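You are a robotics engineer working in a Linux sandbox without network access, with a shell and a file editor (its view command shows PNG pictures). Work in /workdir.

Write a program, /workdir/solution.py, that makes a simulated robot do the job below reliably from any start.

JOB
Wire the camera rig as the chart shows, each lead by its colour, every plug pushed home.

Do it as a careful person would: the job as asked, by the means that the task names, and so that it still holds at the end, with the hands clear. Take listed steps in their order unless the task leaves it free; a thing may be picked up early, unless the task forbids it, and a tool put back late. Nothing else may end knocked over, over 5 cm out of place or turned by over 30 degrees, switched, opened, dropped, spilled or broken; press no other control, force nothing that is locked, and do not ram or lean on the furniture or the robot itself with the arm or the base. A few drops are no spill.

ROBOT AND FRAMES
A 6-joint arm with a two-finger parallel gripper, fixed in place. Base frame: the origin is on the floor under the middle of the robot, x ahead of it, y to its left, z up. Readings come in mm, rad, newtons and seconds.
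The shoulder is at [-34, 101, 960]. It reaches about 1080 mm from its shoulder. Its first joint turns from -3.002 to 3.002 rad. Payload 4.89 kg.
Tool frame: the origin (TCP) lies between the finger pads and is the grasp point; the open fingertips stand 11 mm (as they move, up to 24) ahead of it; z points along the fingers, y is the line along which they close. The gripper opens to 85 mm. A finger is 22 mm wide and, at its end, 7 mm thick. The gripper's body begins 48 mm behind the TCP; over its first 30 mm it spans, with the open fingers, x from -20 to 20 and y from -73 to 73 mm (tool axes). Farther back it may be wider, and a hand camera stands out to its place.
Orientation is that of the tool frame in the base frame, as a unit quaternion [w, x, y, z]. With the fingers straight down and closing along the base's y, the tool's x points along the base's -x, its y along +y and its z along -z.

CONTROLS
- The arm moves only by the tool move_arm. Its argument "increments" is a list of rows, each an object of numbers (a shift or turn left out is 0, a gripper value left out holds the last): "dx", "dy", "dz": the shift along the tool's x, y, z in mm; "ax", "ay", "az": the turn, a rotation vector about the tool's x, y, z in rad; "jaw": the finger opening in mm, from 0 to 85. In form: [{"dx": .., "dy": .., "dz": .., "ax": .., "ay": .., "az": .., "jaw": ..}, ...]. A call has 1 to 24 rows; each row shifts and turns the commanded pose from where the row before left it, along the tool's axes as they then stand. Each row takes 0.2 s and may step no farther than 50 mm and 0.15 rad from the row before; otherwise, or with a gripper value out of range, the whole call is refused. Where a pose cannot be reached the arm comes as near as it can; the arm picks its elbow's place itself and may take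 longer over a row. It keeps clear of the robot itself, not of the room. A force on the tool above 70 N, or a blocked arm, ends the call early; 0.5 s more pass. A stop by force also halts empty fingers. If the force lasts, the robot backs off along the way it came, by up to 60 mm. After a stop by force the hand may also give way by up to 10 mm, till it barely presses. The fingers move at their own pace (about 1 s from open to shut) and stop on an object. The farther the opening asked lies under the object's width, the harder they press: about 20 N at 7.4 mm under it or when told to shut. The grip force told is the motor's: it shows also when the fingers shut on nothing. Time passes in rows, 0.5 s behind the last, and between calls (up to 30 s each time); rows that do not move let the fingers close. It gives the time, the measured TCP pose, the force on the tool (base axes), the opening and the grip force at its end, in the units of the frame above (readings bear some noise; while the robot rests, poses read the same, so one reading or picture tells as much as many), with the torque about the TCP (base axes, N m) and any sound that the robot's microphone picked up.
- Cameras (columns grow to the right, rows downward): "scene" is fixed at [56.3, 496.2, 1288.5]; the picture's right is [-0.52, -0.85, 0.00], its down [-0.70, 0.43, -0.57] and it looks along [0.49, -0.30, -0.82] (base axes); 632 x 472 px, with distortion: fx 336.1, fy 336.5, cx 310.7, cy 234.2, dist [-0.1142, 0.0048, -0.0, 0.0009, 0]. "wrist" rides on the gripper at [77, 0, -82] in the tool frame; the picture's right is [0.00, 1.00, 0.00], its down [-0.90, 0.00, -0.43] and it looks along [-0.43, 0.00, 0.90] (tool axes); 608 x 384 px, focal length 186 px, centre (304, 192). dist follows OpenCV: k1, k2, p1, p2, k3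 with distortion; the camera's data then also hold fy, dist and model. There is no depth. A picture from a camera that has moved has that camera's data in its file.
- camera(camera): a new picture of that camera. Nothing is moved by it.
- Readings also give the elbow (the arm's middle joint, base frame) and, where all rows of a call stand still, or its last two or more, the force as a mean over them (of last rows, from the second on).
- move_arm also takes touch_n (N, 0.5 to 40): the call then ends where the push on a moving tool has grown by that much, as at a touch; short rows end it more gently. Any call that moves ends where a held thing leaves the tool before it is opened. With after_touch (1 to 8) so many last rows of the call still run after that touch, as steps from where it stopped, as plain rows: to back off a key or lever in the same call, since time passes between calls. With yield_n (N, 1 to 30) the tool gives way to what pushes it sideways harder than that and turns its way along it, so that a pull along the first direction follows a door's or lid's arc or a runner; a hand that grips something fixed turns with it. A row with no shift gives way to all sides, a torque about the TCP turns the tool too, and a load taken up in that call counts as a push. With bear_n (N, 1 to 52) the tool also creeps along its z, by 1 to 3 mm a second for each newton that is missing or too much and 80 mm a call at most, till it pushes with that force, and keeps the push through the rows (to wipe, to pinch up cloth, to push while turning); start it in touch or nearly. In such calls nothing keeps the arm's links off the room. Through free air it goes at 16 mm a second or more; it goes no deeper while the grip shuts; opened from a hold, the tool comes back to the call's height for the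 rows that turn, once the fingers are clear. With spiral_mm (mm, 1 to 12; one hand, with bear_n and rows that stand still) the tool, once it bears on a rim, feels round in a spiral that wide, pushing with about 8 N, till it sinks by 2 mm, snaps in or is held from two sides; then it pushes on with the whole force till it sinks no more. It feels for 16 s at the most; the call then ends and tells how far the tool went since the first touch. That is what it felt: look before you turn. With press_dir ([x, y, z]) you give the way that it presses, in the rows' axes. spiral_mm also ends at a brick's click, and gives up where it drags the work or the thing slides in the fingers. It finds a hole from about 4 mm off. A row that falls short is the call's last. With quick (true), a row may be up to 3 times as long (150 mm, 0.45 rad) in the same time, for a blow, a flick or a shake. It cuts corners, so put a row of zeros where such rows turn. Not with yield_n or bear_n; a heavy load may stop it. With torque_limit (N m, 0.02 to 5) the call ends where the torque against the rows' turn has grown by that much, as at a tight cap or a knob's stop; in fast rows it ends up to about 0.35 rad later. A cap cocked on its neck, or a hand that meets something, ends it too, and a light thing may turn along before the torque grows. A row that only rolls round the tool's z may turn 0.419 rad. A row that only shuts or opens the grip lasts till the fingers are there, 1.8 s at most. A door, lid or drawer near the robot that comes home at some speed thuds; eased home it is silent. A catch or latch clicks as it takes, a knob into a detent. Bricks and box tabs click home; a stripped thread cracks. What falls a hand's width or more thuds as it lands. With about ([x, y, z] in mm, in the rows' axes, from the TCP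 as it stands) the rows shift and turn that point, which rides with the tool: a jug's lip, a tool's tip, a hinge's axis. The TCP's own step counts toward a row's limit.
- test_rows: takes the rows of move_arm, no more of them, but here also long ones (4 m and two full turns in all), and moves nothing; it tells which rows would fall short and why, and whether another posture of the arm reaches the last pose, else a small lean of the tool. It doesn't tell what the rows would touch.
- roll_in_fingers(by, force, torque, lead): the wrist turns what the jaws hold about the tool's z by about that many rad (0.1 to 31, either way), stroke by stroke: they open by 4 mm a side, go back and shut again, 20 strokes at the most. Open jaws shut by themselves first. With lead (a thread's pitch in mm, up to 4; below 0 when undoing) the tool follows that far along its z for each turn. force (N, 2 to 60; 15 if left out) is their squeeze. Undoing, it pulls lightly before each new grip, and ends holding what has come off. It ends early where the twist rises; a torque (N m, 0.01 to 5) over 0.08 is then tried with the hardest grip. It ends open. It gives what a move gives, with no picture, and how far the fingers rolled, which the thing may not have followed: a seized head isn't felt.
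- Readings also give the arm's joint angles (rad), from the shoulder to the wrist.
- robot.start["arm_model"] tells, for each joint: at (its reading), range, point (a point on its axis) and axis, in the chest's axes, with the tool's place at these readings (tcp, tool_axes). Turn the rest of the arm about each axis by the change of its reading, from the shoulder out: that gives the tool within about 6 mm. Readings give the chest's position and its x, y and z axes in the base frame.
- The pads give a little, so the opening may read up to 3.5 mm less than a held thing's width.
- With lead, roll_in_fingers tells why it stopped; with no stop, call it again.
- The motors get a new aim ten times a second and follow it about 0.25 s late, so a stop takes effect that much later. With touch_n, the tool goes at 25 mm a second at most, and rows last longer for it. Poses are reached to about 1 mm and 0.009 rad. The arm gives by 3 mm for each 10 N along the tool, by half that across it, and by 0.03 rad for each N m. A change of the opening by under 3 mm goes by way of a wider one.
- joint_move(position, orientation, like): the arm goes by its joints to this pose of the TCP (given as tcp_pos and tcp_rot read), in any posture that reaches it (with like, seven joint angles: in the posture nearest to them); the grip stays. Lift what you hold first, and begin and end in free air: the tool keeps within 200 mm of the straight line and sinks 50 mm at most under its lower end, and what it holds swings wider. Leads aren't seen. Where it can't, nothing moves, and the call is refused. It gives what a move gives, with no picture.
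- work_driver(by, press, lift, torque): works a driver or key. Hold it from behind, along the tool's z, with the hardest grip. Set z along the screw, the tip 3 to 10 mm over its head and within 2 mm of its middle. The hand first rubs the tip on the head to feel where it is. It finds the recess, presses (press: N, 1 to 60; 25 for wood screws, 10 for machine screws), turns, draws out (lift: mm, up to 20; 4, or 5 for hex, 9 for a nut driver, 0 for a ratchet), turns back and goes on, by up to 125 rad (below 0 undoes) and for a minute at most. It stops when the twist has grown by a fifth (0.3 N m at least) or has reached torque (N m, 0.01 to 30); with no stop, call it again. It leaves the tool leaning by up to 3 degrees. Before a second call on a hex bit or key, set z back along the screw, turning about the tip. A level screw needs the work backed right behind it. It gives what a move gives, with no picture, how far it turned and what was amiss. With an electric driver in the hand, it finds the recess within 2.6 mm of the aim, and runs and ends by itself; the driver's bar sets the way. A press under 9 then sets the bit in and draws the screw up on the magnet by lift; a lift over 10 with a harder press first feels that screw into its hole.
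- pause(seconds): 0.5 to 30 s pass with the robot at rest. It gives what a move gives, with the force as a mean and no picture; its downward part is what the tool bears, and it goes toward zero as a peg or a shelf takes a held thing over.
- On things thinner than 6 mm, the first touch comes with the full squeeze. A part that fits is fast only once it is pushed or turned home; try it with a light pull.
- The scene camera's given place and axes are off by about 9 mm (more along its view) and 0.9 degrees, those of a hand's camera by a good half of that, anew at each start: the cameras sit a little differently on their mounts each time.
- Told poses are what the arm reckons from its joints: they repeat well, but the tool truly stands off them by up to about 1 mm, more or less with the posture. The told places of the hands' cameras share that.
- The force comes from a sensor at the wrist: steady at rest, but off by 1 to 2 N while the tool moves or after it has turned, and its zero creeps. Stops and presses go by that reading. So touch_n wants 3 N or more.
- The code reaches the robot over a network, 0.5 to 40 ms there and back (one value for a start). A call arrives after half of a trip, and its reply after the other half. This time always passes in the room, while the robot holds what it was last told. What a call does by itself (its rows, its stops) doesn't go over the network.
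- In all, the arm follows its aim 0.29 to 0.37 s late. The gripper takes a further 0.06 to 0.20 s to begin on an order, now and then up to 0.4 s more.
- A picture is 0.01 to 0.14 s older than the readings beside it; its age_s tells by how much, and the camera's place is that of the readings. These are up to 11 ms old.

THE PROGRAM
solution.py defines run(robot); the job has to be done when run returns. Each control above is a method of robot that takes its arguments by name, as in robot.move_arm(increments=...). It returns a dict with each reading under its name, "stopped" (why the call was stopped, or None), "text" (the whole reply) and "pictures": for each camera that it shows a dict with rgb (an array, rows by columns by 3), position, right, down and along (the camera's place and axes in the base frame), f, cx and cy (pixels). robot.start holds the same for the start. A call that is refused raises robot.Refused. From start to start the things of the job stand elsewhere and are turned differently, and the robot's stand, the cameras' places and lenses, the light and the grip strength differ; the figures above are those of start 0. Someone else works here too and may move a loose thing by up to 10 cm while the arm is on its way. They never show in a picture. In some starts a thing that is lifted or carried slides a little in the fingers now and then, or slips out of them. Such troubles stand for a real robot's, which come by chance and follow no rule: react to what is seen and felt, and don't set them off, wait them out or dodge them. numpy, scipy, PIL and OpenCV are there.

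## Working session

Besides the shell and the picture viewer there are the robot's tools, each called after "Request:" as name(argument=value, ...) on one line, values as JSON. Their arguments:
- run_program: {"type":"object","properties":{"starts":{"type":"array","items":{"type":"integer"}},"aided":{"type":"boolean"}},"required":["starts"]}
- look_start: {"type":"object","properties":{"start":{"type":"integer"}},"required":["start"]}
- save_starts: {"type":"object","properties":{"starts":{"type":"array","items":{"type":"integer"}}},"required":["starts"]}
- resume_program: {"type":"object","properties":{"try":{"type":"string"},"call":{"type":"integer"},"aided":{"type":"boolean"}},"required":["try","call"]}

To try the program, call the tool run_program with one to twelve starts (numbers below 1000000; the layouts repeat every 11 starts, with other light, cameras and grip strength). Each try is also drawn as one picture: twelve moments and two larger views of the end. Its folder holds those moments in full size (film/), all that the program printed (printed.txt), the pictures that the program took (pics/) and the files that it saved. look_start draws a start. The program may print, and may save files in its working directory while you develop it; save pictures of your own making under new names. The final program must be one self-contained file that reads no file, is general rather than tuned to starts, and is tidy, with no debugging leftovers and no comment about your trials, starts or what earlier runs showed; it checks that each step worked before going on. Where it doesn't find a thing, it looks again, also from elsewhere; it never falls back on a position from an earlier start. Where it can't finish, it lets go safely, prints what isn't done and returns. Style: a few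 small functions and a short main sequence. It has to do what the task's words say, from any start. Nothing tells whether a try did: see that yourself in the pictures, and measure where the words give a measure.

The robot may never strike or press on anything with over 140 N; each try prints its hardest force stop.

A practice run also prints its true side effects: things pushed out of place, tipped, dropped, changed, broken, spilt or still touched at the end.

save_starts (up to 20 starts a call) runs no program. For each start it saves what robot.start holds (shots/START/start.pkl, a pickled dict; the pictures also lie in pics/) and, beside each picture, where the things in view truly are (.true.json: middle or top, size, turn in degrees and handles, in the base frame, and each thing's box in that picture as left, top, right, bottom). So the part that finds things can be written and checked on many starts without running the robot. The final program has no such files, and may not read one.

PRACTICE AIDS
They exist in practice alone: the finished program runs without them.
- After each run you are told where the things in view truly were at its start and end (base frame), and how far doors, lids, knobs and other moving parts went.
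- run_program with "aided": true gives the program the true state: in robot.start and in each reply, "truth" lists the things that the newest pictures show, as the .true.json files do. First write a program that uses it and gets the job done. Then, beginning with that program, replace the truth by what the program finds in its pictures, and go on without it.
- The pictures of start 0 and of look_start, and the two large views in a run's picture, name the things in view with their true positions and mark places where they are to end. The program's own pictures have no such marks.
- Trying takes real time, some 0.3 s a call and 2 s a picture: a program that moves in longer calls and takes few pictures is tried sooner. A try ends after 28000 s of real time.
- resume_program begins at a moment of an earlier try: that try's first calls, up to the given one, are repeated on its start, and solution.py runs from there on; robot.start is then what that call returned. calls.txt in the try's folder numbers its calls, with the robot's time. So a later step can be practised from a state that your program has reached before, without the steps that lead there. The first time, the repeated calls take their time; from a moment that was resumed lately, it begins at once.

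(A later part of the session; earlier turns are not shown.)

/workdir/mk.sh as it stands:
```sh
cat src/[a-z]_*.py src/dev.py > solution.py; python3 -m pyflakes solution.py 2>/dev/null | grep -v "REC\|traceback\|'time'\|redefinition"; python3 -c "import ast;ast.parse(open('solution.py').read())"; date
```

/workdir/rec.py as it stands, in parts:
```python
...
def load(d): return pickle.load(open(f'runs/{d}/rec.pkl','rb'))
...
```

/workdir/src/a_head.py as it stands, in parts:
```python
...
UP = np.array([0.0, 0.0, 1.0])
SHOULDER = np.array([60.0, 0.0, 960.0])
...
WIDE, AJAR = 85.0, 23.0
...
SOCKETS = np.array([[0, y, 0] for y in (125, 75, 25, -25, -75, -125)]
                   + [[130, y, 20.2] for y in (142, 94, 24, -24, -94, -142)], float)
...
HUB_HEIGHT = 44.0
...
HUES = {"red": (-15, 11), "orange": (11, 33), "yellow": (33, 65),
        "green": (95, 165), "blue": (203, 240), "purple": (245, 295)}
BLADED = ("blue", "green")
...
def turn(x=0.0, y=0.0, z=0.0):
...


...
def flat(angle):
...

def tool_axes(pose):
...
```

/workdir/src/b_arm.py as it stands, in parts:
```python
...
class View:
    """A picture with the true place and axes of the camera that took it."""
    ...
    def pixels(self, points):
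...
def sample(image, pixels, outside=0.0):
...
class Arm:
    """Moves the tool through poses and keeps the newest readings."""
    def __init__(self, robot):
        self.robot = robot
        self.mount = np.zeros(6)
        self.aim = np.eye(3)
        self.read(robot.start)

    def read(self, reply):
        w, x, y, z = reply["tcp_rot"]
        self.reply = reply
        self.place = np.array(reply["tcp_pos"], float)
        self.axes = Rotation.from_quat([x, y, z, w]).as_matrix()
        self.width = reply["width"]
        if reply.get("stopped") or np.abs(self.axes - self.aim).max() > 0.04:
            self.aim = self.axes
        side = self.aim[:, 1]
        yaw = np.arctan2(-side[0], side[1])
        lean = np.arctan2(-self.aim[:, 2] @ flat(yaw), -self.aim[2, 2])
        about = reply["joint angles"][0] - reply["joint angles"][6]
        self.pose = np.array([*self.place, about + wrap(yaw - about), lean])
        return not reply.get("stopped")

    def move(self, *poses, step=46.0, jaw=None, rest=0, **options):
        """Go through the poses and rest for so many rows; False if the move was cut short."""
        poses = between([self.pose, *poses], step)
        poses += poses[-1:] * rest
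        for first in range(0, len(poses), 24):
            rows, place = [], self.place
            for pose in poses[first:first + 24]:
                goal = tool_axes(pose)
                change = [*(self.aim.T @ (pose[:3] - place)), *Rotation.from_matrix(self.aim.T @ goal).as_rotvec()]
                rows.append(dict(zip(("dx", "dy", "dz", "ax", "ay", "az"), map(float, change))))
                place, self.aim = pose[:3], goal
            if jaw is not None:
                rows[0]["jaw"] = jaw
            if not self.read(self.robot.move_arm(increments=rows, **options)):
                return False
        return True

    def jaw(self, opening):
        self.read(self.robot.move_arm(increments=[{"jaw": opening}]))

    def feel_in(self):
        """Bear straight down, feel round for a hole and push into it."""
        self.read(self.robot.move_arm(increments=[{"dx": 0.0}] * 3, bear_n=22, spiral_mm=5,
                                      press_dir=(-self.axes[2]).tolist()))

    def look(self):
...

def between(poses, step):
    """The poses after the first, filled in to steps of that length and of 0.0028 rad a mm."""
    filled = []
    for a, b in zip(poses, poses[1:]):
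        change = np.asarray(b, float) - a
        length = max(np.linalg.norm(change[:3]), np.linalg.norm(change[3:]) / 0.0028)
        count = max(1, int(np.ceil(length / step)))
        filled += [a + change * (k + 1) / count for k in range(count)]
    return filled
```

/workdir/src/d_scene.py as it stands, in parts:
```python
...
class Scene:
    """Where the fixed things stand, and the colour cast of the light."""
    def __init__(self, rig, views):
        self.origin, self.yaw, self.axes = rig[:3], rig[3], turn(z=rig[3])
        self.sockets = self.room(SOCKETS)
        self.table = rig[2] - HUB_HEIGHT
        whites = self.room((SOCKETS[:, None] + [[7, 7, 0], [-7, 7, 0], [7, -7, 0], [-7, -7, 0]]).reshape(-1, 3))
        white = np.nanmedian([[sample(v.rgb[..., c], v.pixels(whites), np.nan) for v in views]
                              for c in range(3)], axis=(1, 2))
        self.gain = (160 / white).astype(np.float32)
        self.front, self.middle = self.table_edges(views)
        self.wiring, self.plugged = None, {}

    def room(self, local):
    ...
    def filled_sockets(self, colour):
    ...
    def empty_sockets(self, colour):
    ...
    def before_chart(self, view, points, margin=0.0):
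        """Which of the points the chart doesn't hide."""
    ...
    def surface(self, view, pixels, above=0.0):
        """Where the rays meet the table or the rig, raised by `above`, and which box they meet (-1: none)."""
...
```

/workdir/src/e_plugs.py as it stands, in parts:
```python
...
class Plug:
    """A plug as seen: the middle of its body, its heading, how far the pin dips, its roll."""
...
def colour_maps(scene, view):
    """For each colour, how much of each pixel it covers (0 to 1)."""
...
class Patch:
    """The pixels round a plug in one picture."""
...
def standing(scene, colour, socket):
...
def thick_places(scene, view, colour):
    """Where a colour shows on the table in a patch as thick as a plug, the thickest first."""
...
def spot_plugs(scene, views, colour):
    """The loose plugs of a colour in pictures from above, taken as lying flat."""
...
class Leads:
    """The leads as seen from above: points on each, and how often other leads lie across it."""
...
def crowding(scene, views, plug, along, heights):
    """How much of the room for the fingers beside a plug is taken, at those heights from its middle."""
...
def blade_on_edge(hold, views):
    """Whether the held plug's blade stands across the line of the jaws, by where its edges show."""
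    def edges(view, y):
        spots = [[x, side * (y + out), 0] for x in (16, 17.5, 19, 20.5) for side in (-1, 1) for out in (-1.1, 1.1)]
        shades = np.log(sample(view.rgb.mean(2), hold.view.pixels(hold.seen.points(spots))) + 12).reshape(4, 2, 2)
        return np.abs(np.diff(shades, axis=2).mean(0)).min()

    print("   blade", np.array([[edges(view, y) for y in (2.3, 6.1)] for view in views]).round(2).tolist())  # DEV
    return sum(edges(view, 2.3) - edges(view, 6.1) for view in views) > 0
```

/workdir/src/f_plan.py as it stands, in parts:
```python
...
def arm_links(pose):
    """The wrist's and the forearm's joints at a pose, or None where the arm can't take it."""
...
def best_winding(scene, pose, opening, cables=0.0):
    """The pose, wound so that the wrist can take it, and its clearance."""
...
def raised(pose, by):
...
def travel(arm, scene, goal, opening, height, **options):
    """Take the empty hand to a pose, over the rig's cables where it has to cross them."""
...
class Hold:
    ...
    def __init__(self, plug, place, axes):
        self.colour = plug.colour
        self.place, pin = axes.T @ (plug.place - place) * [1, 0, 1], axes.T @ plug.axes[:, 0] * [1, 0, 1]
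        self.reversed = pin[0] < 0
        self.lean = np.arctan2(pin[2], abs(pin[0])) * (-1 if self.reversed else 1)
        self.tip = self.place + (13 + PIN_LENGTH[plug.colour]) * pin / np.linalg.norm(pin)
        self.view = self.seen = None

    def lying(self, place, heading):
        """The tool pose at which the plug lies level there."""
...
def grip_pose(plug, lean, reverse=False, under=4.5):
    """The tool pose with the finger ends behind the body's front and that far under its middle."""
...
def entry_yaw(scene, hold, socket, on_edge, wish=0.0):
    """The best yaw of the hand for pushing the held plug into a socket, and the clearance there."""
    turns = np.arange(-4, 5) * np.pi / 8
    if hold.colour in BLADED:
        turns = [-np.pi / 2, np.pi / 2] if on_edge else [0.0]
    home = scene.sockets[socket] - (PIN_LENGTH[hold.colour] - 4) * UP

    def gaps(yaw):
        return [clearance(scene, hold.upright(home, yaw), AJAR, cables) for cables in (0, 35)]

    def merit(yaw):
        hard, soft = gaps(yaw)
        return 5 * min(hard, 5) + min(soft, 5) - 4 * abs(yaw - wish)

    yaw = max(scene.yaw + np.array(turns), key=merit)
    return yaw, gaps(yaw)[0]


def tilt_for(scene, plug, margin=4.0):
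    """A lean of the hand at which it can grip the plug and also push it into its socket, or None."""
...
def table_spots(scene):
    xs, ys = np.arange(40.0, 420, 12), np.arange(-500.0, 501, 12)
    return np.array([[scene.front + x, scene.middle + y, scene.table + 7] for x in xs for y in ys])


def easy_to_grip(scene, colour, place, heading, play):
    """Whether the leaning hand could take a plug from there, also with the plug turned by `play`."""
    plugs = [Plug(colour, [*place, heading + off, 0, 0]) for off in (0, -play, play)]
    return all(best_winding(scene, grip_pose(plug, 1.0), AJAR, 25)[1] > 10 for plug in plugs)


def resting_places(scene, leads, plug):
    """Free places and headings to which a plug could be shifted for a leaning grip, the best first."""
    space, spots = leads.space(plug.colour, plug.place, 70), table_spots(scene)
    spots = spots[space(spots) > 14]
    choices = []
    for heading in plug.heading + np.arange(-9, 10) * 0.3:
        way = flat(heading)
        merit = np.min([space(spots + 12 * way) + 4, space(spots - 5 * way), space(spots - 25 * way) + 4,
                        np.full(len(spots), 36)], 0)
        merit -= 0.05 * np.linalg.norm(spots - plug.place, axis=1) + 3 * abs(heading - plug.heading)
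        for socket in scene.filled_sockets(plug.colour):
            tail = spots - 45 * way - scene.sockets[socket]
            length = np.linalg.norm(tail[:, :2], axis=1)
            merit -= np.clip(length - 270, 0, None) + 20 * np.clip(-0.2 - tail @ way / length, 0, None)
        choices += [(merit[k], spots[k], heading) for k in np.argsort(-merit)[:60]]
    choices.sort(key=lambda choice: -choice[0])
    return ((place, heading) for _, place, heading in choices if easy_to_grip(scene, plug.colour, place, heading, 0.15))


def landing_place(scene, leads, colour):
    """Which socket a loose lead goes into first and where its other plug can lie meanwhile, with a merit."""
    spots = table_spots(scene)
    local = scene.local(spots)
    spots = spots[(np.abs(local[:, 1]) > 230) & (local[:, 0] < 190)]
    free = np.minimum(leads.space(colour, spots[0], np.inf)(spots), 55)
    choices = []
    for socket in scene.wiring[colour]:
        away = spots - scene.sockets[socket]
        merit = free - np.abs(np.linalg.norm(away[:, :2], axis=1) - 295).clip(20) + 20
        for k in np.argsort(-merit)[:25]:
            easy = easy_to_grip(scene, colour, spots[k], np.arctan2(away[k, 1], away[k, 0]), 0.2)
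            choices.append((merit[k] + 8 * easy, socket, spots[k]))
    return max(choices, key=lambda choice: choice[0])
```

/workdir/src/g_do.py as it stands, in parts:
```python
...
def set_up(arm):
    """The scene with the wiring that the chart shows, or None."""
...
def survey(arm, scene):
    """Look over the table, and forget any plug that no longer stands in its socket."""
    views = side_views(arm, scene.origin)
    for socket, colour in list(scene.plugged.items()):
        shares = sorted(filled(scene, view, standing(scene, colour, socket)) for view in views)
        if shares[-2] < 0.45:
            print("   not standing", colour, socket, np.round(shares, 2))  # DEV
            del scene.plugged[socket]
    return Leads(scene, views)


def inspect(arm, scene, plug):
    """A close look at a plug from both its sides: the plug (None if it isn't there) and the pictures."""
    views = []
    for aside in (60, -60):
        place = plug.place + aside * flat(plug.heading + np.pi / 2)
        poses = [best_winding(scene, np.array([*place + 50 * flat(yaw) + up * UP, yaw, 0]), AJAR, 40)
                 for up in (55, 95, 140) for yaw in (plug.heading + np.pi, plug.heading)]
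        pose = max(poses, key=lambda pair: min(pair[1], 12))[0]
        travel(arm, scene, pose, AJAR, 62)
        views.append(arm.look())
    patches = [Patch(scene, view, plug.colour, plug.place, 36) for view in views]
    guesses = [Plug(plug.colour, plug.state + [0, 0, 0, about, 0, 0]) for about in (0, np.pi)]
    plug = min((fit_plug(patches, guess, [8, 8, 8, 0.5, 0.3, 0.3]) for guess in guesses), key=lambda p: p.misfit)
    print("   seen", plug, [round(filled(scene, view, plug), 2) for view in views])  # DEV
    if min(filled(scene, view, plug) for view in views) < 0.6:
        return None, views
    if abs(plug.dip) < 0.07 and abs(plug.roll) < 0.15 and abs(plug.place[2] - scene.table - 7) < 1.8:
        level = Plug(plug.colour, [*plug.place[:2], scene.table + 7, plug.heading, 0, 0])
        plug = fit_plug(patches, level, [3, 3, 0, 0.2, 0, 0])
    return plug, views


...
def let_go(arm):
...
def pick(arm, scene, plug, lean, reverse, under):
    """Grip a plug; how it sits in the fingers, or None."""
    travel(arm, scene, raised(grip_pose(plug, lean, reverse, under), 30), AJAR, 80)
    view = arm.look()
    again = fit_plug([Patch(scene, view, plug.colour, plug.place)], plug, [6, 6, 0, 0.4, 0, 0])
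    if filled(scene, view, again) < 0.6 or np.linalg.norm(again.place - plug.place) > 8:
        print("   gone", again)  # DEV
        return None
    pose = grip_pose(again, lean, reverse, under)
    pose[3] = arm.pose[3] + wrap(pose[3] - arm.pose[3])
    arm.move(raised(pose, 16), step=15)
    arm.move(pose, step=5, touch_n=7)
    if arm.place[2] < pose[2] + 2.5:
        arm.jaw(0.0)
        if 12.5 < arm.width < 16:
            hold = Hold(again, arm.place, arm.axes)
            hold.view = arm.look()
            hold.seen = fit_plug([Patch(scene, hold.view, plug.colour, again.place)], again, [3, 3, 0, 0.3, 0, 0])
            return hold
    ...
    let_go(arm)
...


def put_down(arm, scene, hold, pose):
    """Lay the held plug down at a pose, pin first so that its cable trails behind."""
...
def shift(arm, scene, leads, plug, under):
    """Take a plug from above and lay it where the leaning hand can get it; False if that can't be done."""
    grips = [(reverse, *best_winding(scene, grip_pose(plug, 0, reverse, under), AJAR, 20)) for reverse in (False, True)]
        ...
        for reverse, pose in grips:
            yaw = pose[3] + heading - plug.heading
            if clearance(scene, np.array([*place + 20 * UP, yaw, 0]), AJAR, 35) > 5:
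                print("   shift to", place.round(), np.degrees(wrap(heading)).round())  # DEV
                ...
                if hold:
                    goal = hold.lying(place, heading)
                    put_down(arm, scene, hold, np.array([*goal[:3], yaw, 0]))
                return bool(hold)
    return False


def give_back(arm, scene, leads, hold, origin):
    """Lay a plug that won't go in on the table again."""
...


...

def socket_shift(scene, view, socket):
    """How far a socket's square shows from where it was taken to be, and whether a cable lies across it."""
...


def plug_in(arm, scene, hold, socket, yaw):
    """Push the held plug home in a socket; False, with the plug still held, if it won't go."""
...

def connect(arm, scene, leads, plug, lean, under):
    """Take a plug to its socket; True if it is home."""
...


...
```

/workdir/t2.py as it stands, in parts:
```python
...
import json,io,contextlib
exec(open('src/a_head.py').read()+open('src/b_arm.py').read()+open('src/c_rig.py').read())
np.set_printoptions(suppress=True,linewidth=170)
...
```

View /workdir/v/a.png

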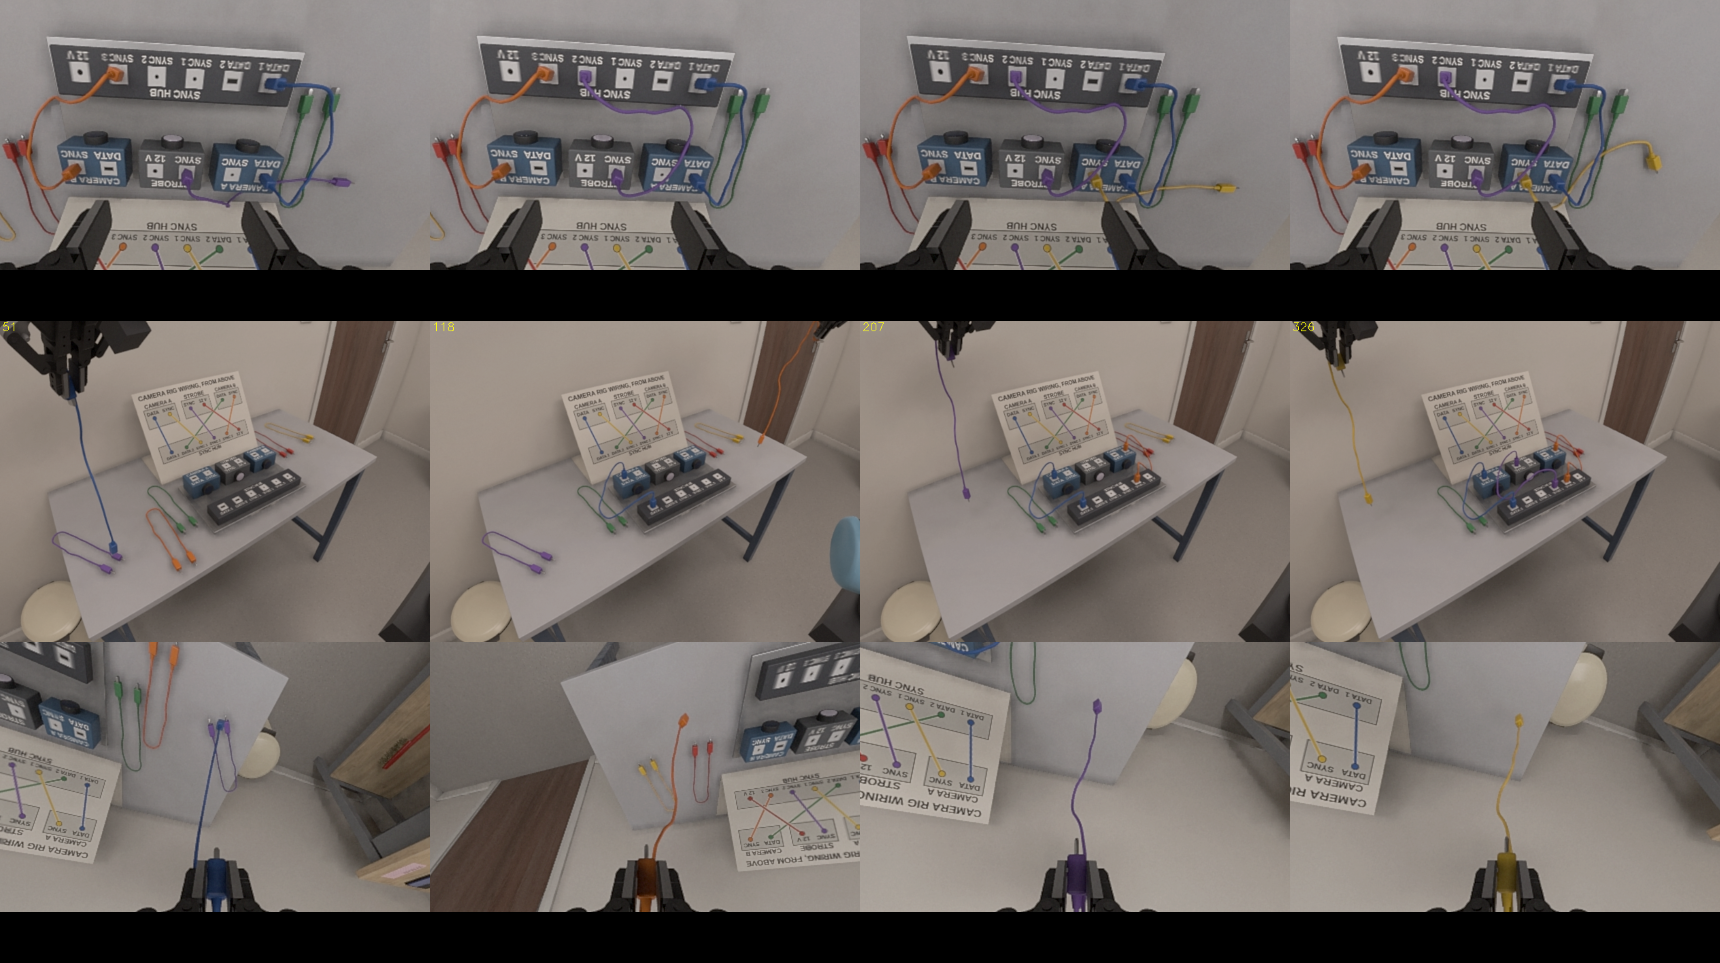

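```bash
cd /workdir; python3 - <<'E'
p='src/b_arm.py'; s=open(p).read()
s=s.replace('''        if reply.get("stopped") or np.abs(self.axes - self.aim).max() > 0.04:
''','''        self.short = "out of reach" in reply.get("text", "")
        if self.short or "measured" in str(reply.get("stopped")) or np.abs(self.axes - self.aim).max() > 0.04:
''')
a=s.index("    def move(self"); b=s.index("    def jaw(self")
s=s[:a]+'''    def move(self, *poses, step=46.0, jaw=None, rest=0, **options):
        """Go through the poses, as near as the arm reaches, and rest for so many rows; False if stopped."""
        poses = [*poses, *poses[-1:] * rest]
        while poses:
            poses = between([self.pose, *poses], step)
            rows, place = [], self.place
            for pose in poses[:24]:
                goal = tool_axes(pose)
                change = [*(self.aim.T @ (pose[:3] - place)), *Rotation.from_matrix(self.aim.T @ goal).as_rotvec()]
                rows.append(dict(zip(("dx", "dy", "dz", "ax", "ay", "az"), map(float, change))))
                place, self.aim = pose[:3], goal
            if jaw is not None:
                rows[0]["jaw"] = jaw
            if not self.read(self.robot.move_arm(increments=rows, **options)):
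                return False
            if self.short:
                self.shortfalls += 1
                nearest = np.argmin([stride(pose - self.pose) for pose in poses[:24]])
                poses = poses[nearest + 2:] if self.shortfalls % 12 else []
            else:
                poses = poses[24:]
        return True

'''+s[b:]
s=s.replace("        self.aim = np.eye(3)\n","        self.aim, self.shortfalls = np.eye(3), 0\n")
a=s.index("def between(")
s=s[:a]+'''def stride(change):
    """The length of a change of pose, with 0.0028 rad counting as a mm."""
    return max(np.linalg.norm(change[:3]), np.linalg.norm(change[3:]) / 0.0028)


def between(poses, step):
    """The poses after the first, filled in to steps of that length."""
    filled = []
    for a, b in zip(poses, poses[1:]):
        change = np.asarray(b, float) - a
        count = max(1, int(np.ceil(stride(change) / step - 0.05)))
        filled += [a + change * (k + 1) / count for k in range(count)]
    return filled
'''
open(p,'w').write(s)

p='src/d_scene.py'; s=open(p).read()
s=s.replace("self.wiring, self.plugged = None, {}","self.wiring, self.plugged = None, {}")
open(p,'w').write(s)

p='src/f_plan.py'; s=open(p).read()
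s=s.replace("        self.view = self.seen = None\n","        self.view = self.seen = self.on_edge = self.home = None\n")
s=s.replace("turns = np.arange(-4, 5) * np.pi / 8","turns = np.arange(-5, 6) * np.pi / 8")
s=s.replace("xs, ys = np.arange(40.0, 420, 12)","xs, ys = np.arange(40.0, 350, 12)")
s=s.replace('''    return all(best_winding(scene, grip_pose(plug, 1.0), AJAR, 25)[1] > 10 for plug in plugs)
''','''    return (arm_links(np.array([*place + 110 * UP, 0, 0])) is not None
            and all(best_winding(scene, grip_pose(plug, 1.0), AJAR, 25)[1] > 10 for plug in plugs))
''')
s=s.replace("easy_to_grip(scene, plug.colour, place, heading, 0.15))","easy_to_grip(scene, plug.colour, place, heading, 0.2))")
a=s.index("def landing_place(")
s=s[:a]+'''def landing_place(scene, leads, colour):
    """Where a lead's second plug can lie while the first goes into the hub: a merit and the place."""
    spots = table_spots(scene)
    local, socket = scene.local(spots), min(scene.wiring[colour])
    away = spots - scene.sockets[socket]
    merit = np.minimum(leads.space(colour, spots[0], np.inf)(spots), 55)
    merit -= np.clip(np.abs(np.linalg.norm(away[:, :2], axis=1) - 295) - 20, 0, None)
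    merit -= np.clip(270 - np.abs(local[:, 1]), 0, None) + 0.3 * np.clip(np.abs(local[:, 0] - 80) - 40, 0, None)
    loose = [leads.points[other] for other in HUES if other != colour and scene.empty_sockets(other)]
    loose = scene.local(np.vstack([*loose, SHOULDER]))
    loose = loose[np.abs(loose[:, 0] - 70) < 110, 1]
    for side in (-1, 1):
        loop_end = side * SOCKETS[list(scene.wiring[colour]), 1].mean() + 150
        merit[side * local[:, 1] > 0] -= 25 * (np.sum((side * loose > 0) & (side * loose < loop_end)) > 30)
    best = np.argsort(-merit)[:25]
    merit[best] += [8 * easy_to_grip(scene, colour, spots[k], np.arctan2(away[k, 1], away[k, 0]), 0.2) for k in best]
    return merit.max(), spots[merit.argmax()]


def aloft(scene, place, height, yaw, lean):
    """A pose that high over the table and within reach, for a cable to hang down over a place."""
    outward = np.arctan2(place[1], place[0])
    for nearer in range(0, 200, 20):
        for part in (0, 0.3, 0.6, 1):
            turned = yaw + part * (outward - yaw)
            pose = np.array([*place + (scene.table + height - place[2]) * UP, turned, lean])
            pose[:3] -= nearer * flat(outward) + 35 * flat(turned) * bool(lean)
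            if arm_links(pose) is not None:
                return pose
    return pose


def cable_places(scene, leads, colour):
    """Places where a lead's cable could be taken from above, with its heading there, the best first."""
    view = leads.views[len(leads.views) // 2]
    seen = {}
    for other in HUES:
        points, boxes = scene.surface(view, np.argwhere(colour_maps(scene, view)[other] > 0.6)[:, ::-1].astype(float), 3)
        on_rig = (boxes >= 0) & ((other != "blue") | (boxes < 3)) & scene.before_chart(view, points)
        seen[other] = np.vstack([leads.points[other], points[on_rig]])
    own, others = seen.pop(colour), np.vstack(list(seen.values()))
    plugs = np.vstack([SHOULDER, *(thick_places(scene, view, colour) for view in leads.views)])
    choices = []
    for place in own[::max(1, len(own) // 250)]:
        near = own[np.linalg.norm(own - place, axis=1) < 13]
        spread, axes = np.linalg.eigh(np.cov(near[:, :2].T, ddof=0))
        if spread[0] < 5 and spread[1] > 30:
            place, heading = near.mean(0), np.arctan2(axes[1, 1], axes[0, 1])
            mine, theirs = (np.abs((points - place) @ turn(z=heading)) for points in (own, others))
            taken = np.sum((mine[:, 0] < 15) & (np.abs(mine[:, 1] - 14) < 8)) + np.sum((theirs[:, :2] < [15, 22]).all(1))
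            from_plug = np.linalg.norm(plugs - place, axis=1).min()
            choices.append((taken + 0.05 * min(abs(from_plug - 55), 120) + 0.1 * (place[2] - scene.table), place, heading))
    return [(place, heading) for _, place, heading in sorted(choices, key=lambda choice: choice[0])]


def free_stretch(scene, leads, colour):
    """The two ends of the freest stretch of the table, 170 mm long."""
    spots = table_spots(scene)
    space = leads.space(colour, spots[0], np.inf)
    spots = spots[(space(spots) > 25) & (spots[:, 0] < 820)]
    lines = np.array([np.linspace(spots + 170 * flat(angle), spots, 4) for angle in np.arange(-3, 4) * np.pi / 6])
    lines = lines.transpose(0, 2, 1, 3).reshape(-1, 4, 3)
    return lines[np.argmax(np.minimum(space(lines), 70) @ [1, 0.3, 0.3, 1] + space(lines).min(1))][[0, -1]]
'''
open(p,'w').write(s)

p='src/g_do.py'; s=open(p).read()
s=s.replace('''    for socket, colour in list(scene.plugged.items()):
        shares = sorted(filled(scene, view, standing(scene, colour, socket)) for view in views)
        if shares[-2] < 0.45:
            print("   not standing", colour, socket, np.round(shares, 2))  # DEV
''','''    for socket, hold in list(scene.plugged.items()):
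        shares = sorted(filled(scene, view, standing(scene, hold.colour, socket)) for view in views)
        if shares[-2] < 0.45:
            print("   not standing", hold.colour, socket, np.round(shares, 2).tolist())  # DEV
''')
a=s.index("def inspect("); b=s.index("    patches = [Patch(scene, view, plug.colour, plug.place, 36)")
s=s[:a]+'''def close_views(arm, scene, place, heading):
    """Pictures from close by on both sides of something that lies along a heading."""
    views = []
    for aside in (60, -60):
        beside = place + aside * flat(heading + np.pi / 2)
        poses = [best_winding(scene, np.array([*beside + 50 * flat(yaw) + up * UP, yaw, 0]), AJAR, 40)
                 for up in (55, 95, 140) for yaw in (heading + np.pi, heading)]
        travel(arm, scene, max(poses, key=lambda pair: min(pair[1], 12))[0], AJAR, 62)
        views.append(arm.look())
    return views


def inspect(arm, scene, plug):
    """A close look at a plug: the plug (None if it isn't there) and the pictures."""
    views = close_views(arm, scene, plug.place, plug.heading)
'''+s[b:]
s=s.replace("[round(filled(scene, view, plug), 2) for view in views]","'%.2f' % min(filled(scene, view, plug) for view in views)")
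s=s.replace("if 12.5 < arm.width < 16:","if 12.5 < arm.width < (16 if lean else 21):")
s=s.replace('''            yaw = pose[3] + heading - plug.heading
''','''            change = heading - plug.heading
            yaw = pose[3] + change + np.clip(0.3 * change, -0.3, 0.3)
''')
s=s.replace('''    """Take a plug from above and lay it where the leaning hand can get it; False if that can't be done."""''','''    """Take a plug from above and lay it where the leaning hand can get it, a little past that for the cable's spring."""''')
s=s.replace('''                    goal = hold.lying(place, heading)
                    put_down(arm, scene, hold, np.array([*goal[:3], yaw, 0]))
''','''                    put_down(arm, scene, hold, np.array([*hold.lying(place, heading)[:3], yaw, 0]))
''')
a=s.index("def give_back("); b=s.index("def socket_shift(")
s=s[:a]+'''def give_back(arm, scene, leads, hold):
    """Lay a plug that won't go in on the table again."""
    side = 1 if scene.local(arm.place)[1] > 0 else -1
    near = Plug(hold.colour, [*scene.room([60, side * 300, 7 - HUB_HEIGHT]), side * np.pi / 2, 0, 0])
    poses = (best_winding(scene, hold.lying(*spot), AJAR, 25) for spot in resting_places(scene, leads, near))
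    arm.move(raised(arm.pose, max(0, scene.table + 200 - arm.place[2])))
    put_down(arm, scene, hold, next((pose for pose, gap in poses if gap > 4), hold.lying(near.place, near.heading)))


def hanging_way(scene, leads, colour, start, goal, lean):
    """Poses that lift a whole lead off the table and carry it, clear of the rig, to over a place."""
    middle = np.median(np.vstack([leads.points[colour], start]), 0)
    here, there = scene.local(np.array([middle, goal]))[:, 1]
    stops = [((start + middle) / 2, 300), (middle, 470 if abs(here) > 230 else 590)]
    stops += [(scene.room([0, y, 0]), 590) for y in np.sign(there) * np.array([-220, 0, 220]) if (y - here) * there > 0]
    return [aloft(scene, place, height, np.arctan2(place[1], place[0]) / 2, lean) for place, height in stops]


def lay_out(arm, scene, leads, hold, spot, yaw):
    """Lift the whole lead and lay its other plug at a spot, on the way to the hub; the pictures taken."""
    away = (spot - scene.sockets[min(scene.wiring[hold.colour])]) * [1, 1, 0]
    away /= np.linalg.norm(away)
    lean = max(hold.lean - np.pi / 2, -0.55)
    over = aloft(scene, spot + 15 * away, 470, yaw, lean)
    if arm.move(raised(arm.pose, 70), *hanging_way(scene, leads, hold.colour, arm.place, spot, lean), over, step=28, rest=8):
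        view = arm.look()
        if arm.move(raised(over, -50), aloft(scene, spot - 60 * away, 345, yaw, lean), step=16):
            return view
    return None


def bring_over(arm, scene, hold, socket, yaw):
    """Lift a lead's second plug so that the slack hangs between the hub and the devices."""
    side, lean = np.sign(scene.local(arm.place)[1]), max(hold.lean - np.pi / 2, -0.55)
    way = [aloft(scene, scene.room([65, y, 0]), 250, yaw, lean) for y in (side * 200, SOCKETS[socket, 1] + side * 30)]
    return arm.look() if arm.move(raised(arm.pose, 90), *way, step=25, rest=1) else None


'''+s[b:]
a=s.index("def connect("); 
s=s[:a]+'''def deliver(arm, scene, leads, hold):
    """Take the held plug to its socket, the hub's first; True if it is home."""
    socket = min(scene.empty_sockets(hold.colour))
    if scene.filled_sockets(hold.colour):
        wish = np.sign(scene.local(arm.place)[1]) * (1.9 if socket > 5 else 0.3)
        view = bring_over(arm, scene, hold, socket, np.clip(wish, -1.5, 1.5))
    else:
        spot = landing_place(scene, leads, hold.colour)[1]
        print("   land", spot.round(), scene.local(spot).round())  # DEV
        wish = np.sign(scene.local(spot)[1]) * 0.5
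        view = lay_out(arm, scene, leads, hold, spot, wish)
    if view and hold.on_edge is None:
        hold.on_edge = hold.colour in BLADED and blade_on_edge(hold, [hold.view, view])
    for on_edge in (hold.on_edge, not hold.on_edge, hold.on_edge) if view else ():
        if arm.width > 10 and plug_in(arm, scene, hold, socket, entry_yaw(scene, hold, socket, on_edge, wish)[0]):
            scene.plugged[socket], hold.home, hold.on_edge = hold, arm.pose, on_edge
            let_go(arm)
            return True
    if arm.width > 10:
        give_back(arm, scene, leads, hold)
    return False


def unplug(arm, scene, socket):
    """Pull a plug out of its socket again; how it sits in the fingers, or None."""
    hold = scene.plugged[socket]
    back = raised(hold.home, 25)
    back[:3] -= 25 * tool_axes(back)[:, 2]
    travel(arm, scene, raised(back, 30), AJAR + 6, 185)
    if arm.move(back, hold.home, step=6, touch_n=8):
        arm.jaw(0.0)
        if 12.5 < arm.width < 16 and arm.move(raised(hold.home, 25), step=5):
            del scene.plugged[socket]
            return hold
    let_go(arm)
    return None


def take_cable(arm, scene, colour, place, heading):
    """Grip a cable from above near a place; True if it is in the fingers."""
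    views = close_views(arm, scene, place, heading)
    spots = place + np.array([[0, y, z] for y in np.arange(-25, 25.1) for z in np.arange(-3, 70.0)]) @ turn(z=heading).T
    cover = np.mean([np.min([sample(colour_maps(scene, view)[colour], view.pixels(spots + x * flat(heading)))
                             for view in views], 0) for x in (-4, 0, 4)], 0)
    if cover.max() < 0.6:
        return False
    best = spots[np.argmax(np.minimum(cover, 0.9) - 0.002 * np.linalg.norm(spots - place, axis=1))]
    core = np.average(spots, axis=0, weights=cover ** 2 * (np.linalg.norm(spots - best, axis=1) < 6))
    poses = [best_winding(scene, np.array([*core + 24 * UP, heading + about, 0]), AJAR) for about in (0, np.pi)]
    pose, gap = max(poses, key=lambda pair: pair[1])
    print("   cable", place, core, gap)  # DEV
    if gap < -1:
        return False
    travel(arm, scene, raised(pose, 25), AJAR - 3, 80)
    if not arm.move(raised(pose, -8), step=5, touch_n=5):
        arm.move(raised(arm.pose, 0.7))
    arm.jaw(0.0)
    print("   cable width", arm.width, arm.place - pose[:3])  # DEV
    if not 1.5 < arm.width < 16:
        let_go(arm)
    return 1.5 < arm.width < 16


def spread_out(arm, scene, leads, colour, setbacks):
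    """Take a lead by its cable and lay it out on a free stretch of the table."""
    for place, heading in cable_places(scene, leads, colour):
        poses = [np.array([*place + 26 * UP, heading + about, 0]) for about in (0, np.pi)]
        if not setbacks.at(colour, place) and max(best_winding(scene, pose, AJAR)[1] for pose in poses) > 1:
            setbacks.add(colour, place)
            if take_cable(arm, scene, colour, place, heading):
                first, last = free_stretch(scene, leads, colour)
                way = [raised(arm.pose, 70), *hanging_way(scene, leads, colour, place, first, -0.4)]
                way += [aloft(scene, first, height, 0, -0.4) for height in (430, 230)]
                if arm.move(*way, aloft(scene, last, 45, 0, 0), step=22):
                    let_go(arm)
            return


# ---------------------------------------------------------------- the job

class Setbacks(list):
    """The colours and places at which something didn't work."""

    def add(self, colour, place):
        self.append((colour, place))

    def at(self, colour, place=None):
        return sum(c == colour and (place is None or np.linalg.norm(p - place) < 15) for c, p in self)


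def choose(scene, leads, setbacks):
    """The colour to go on with and its best plug (None if none is within grasp)."""
    def lead_merit(colour):
        near_rig = np.abs(scene.local(np.vstack([leads.points[colour], SHOULDER]))[:, 1]).mean()
        return (min(landing_place(scene, leads, colour)[0], 45) / 2 - 10 * min(leads.covered[colour], 3)
                - 0.05 * near_rig + 8 * (colour in BLADED))

    def plug_merit(plug):
        space = leads.space(plug.colour, plug.place, 27)
        free = space(plug.points([[x, y, 0] for x in (-12, 0, 8) for y in (-9, 9)])).min()
        return 1.5 * min(free, 14) + 5 * bool(tilt_for(scene, plug)) - 30 * setbacks.at(plug.colour, plug.place)

    choices = []
    begun = [colour for colour in HUES if len(scene.filled_sockets(colour)) == 1 and setbacks.at(colour) < 6]
    for colour in begun or [colour for colour in HUES if scene.empty_sockets(colour)]:
        merit = lead_merit(colour) - 5 * setbacks.at(colour)
        plugs = [p for p in spot_plugs(scene, leads.views, colour) if setbacks.at(colour, p.place) < 2]
        choices += [(merit + plug_merit(plug), colour, plug) for plug in plugs] + [(merit - 35, colour, None)]
    print("  ", " ".join("%s%.0f" % (c[0], m) for m, c, p in choices if p))  # DEV
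    return max(choices, key=lambda choice: choice[0])[1:]


def handle(arm, scene, leads, plug):
    """Connect a plug, or else lay it so that it can be connected; False if neither worked."""
    plug, views = inspect(arm, scene, plug)
    if plug is None:
        return False
    tilt = tilt_for(scene, plug) if abs(plug.dip) < 0.2 else None
    for lean, along in [(tilt, (-22, 11))] * bool(tilt) + [(0, (-11, 12))]:
        high, low = (crowding(scene, views, plug, along, heights) for heights in ((1, 5), (-5,)))
        print("   lean", lean, "crowd %.2f %.2f" % (high, low))  # DEV
        if high < 0.03:
            under = plug.place[2] - scene.table - (4.8 if low > 0.02 else 2.5)
            under = np.clip(under, 2.2, 5.5)
            if not lean:
                return shift(arm, scene, leads, plug, under)
            hold = pick(arm, scene, plug, lean, False, under)
            return bool(hold) and deliver(arm, scene, leads, hold)
    return False


def start_over(arm, scene, leads, colour, setbacks):
    """Deal with a lead that offers no plug to grip."""
    print("   start over", colour)  # DEV
    setbacks.add(colour, SHOULDER)
    for socket in scene.filled_sockets(colour):
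        hold = unplug(arm, scene, socket)
        return hold and deliver(arm, scene, leads, hold)
    return spread_out(arm, scene, leads, colour, setbacks)


def run(robot):
    np.set_printoptions(suppress=True, precision=1, linewidth=200)  # DEV
    arm = Arm(robot)
    scene = set_up(arm)
    if scene is None:
        print("Not done: the rig or its chart wasn't found.")
        return
    setbacks = Setbacks()
    leads = survey(arm, scene)
    for _ in range(32):
        print("[%d] %.0fs" % (len(REC.log), arm.reply["clock"]), sorted(scene.plugged))  # DEV
        if len(scene.plugged) == len(SOCKETS) or len(setbacks) > 9:
            break
        colour, plug = choose(scene, leads, setbacks)
        if plug is None:
            start_over(arm, scene, leads, colour, setbacks)
        elif not handle(arm, scene, leads, plug):
            setbacks.add(colour, plug.place)
        leads = survey(arm, scene)
    missing = [colour for colour in HUES if scene.empty_sockets(colour)]
    print("Not done: " + ", ".join(missing) if missing else "All six leads are connected.")
'''
open(p,'w').write(s)
p='src/e_plugs.py'; s=open(p).read()
s=s.replace('''np.array([[edges(view, y) for y in (2.3, 6.1)] for view in views]).round(2).tolist())''','''*("%.2f/%.2f" % (edges(view, 2.3), edges(view, 6.1)) for view in views))''')
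open(p,'w').write(s)
E
cat > t8.py <<'E'
from lib import *
import time
D=pickle.load(open('survey.pkl','rb'))
for s,(rig,m,P) in D.items():
    vs=[View(p,m) for p in P]
    sc=Scene(rig,vs[:6]+vs[-2:]); sc.wiring=dict(blue=(6,0),yellow=(7,2),purple=(8,3),red=(9,5),green=(10,1),orange=(11,4))
    t0=time.time(); L=Leads(sc,[vs[-2],vs[0],vs[-1]]); t1=time.time()
    c,p=choose(sc,L,Setbacks()); t2=time.time()
    lp=landing_place(sc,L,c)
    print(s,p,round(lp[0]),sc.local(lp[1]),cable_places(sc,L,'green')[0][0],free_stretch(sc,L,'green').ravel(),round(t1-t0,1),round(t2-t1,1),round(time.time()-t2,1))
print(np.array(hanging_way(sc,L,c,p.place,lp[1],-.47)))
E
python3 t8.py; sh mk.sh
```

```text
   r24 r17 o23 o23 y21 y21 g-3 g7 b25 b25 p22 p27
0 purple [ 508.8  570.4  746.7 -174.5    0.     0. ] m0.984 37 [   5.69 -332.05  -37.  ] [738.43 506.   742.72] [910.2  612.16 746.72 762.98 697.16 746.72] 0.7 2.8 0.2
   r31 r31 o-5 o11 y25 y25 g29 g39 b23 b28 p19 p19
2 green [ 620.6  324.3  746.5 -177.4    0.     0. ] m0.723 34 [186.19 294.   -37.  ] [674.82 285.84 742.51] [ 956.06 -359.02  746.51  786.06 -359.02  746.51] 0.5 2.5 0.3
   r35 r35 o27 o27 y22 y22 g26 g21 g-22 b23 b23 p23 p23
3 red [ 607.9 -128.1  747.3 -153.3    0.     0. ] m1.019 39 [ 172.67 -340.17  -37.  ] [649.68 237.9  743.29] [705.68 543.6  747.29 620.68 396.38 747.29] 0.5 2.8 0.2
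   r10 r25 o16 o-1 y26 y26 g23 b4 b10 p23 p23
4 yellow [ 592.3 -225.4  747.2 -151.     0.     0. ] m0.764 37 [ -11.86 -276.27  -37.  ] [801.27 463.63 743.25] [ 944.85 -262.27  747.25  774.85 -262.27  747.25] 0.5 1.7 0.1
   r24 r24 o10 o10 y20 y20 g22 g28 b32 b27 p26 p26
5 blue [ 697.6 -146.3  747.   165.2    0.     0. ] m0.157 30 [ 45.03 428.81 -37.  ] [762.23 428.86 743.05] [918.64 559.   747.05 771.42 474.   747.05] 0.4 1.8 0.2
   r21 r32 o10 o10 y17 y17 g39 g39 b1 b-4 p13 p3
6 green [ 485.9  351.9  746.5 -161.8    0.     0. ] m0.457 37 [170.04 294.3  -37.  ] [540.24 369.71 742.53] [846.58 411.08 746.53 676.58 411.08 746.53] 0.4 2.4 0.2
   r-26 r-4 o7 o7 y17 y17 g16 g15 b25 b25 p17
7 blue [ 625.1  -94.4  746.6 -153.5    0.     0. ] m0.319 30 [ 55.35 401.97 -37.  ] [837.62 521.2  742.63] [957.37 535.48 746.63 810.14 620.48 746.63] 0.4 1.9 0.2
   r8 r25 o19 o19 y2 y2 g12 g10 b10 b10 p3 p3
8 red [ 671.1 -203.2  746.5 -169.8    0.     0. ] m0.668 19 [  72.6  -393.15  -37.  ] [789.37 345.54 742.55] [982.65 542.51 746.55 812.65 542.51 746.55] 0.5 2.5 0.2
   r30 r12 o24 o24 y11 y11 g18 g33 b33 b33 p8 p8
9 green [ 647.7  318.1  746.9 -176.1    0.     0. ] m0.453 55 [ 72.21 378.08 -37.  ] [707.42 280.72 742.86] [945.98 386.15 746.86 798.76 471.15 746.86] 0.5 2.8 0.2
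   r35 r35 o26 o26 y18 y18 g25 g11 b12 b12 p24 p24
10 red [ 650.  -163.2  747.   177.4    0.     0. ] m0.942 44 [  86.57 -408.56  -37.  ] [839.8  271.94 742.98] [971.28 540.91 746.98 801.28 540.91 746.98] 0.4 1.7 0.1
[[ 650.4  -174.32 1039.98   -0.13   -0.47]
 [ 685.56 -189.73 1209.98   -0.13   -0.47]]
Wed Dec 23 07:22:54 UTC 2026
```

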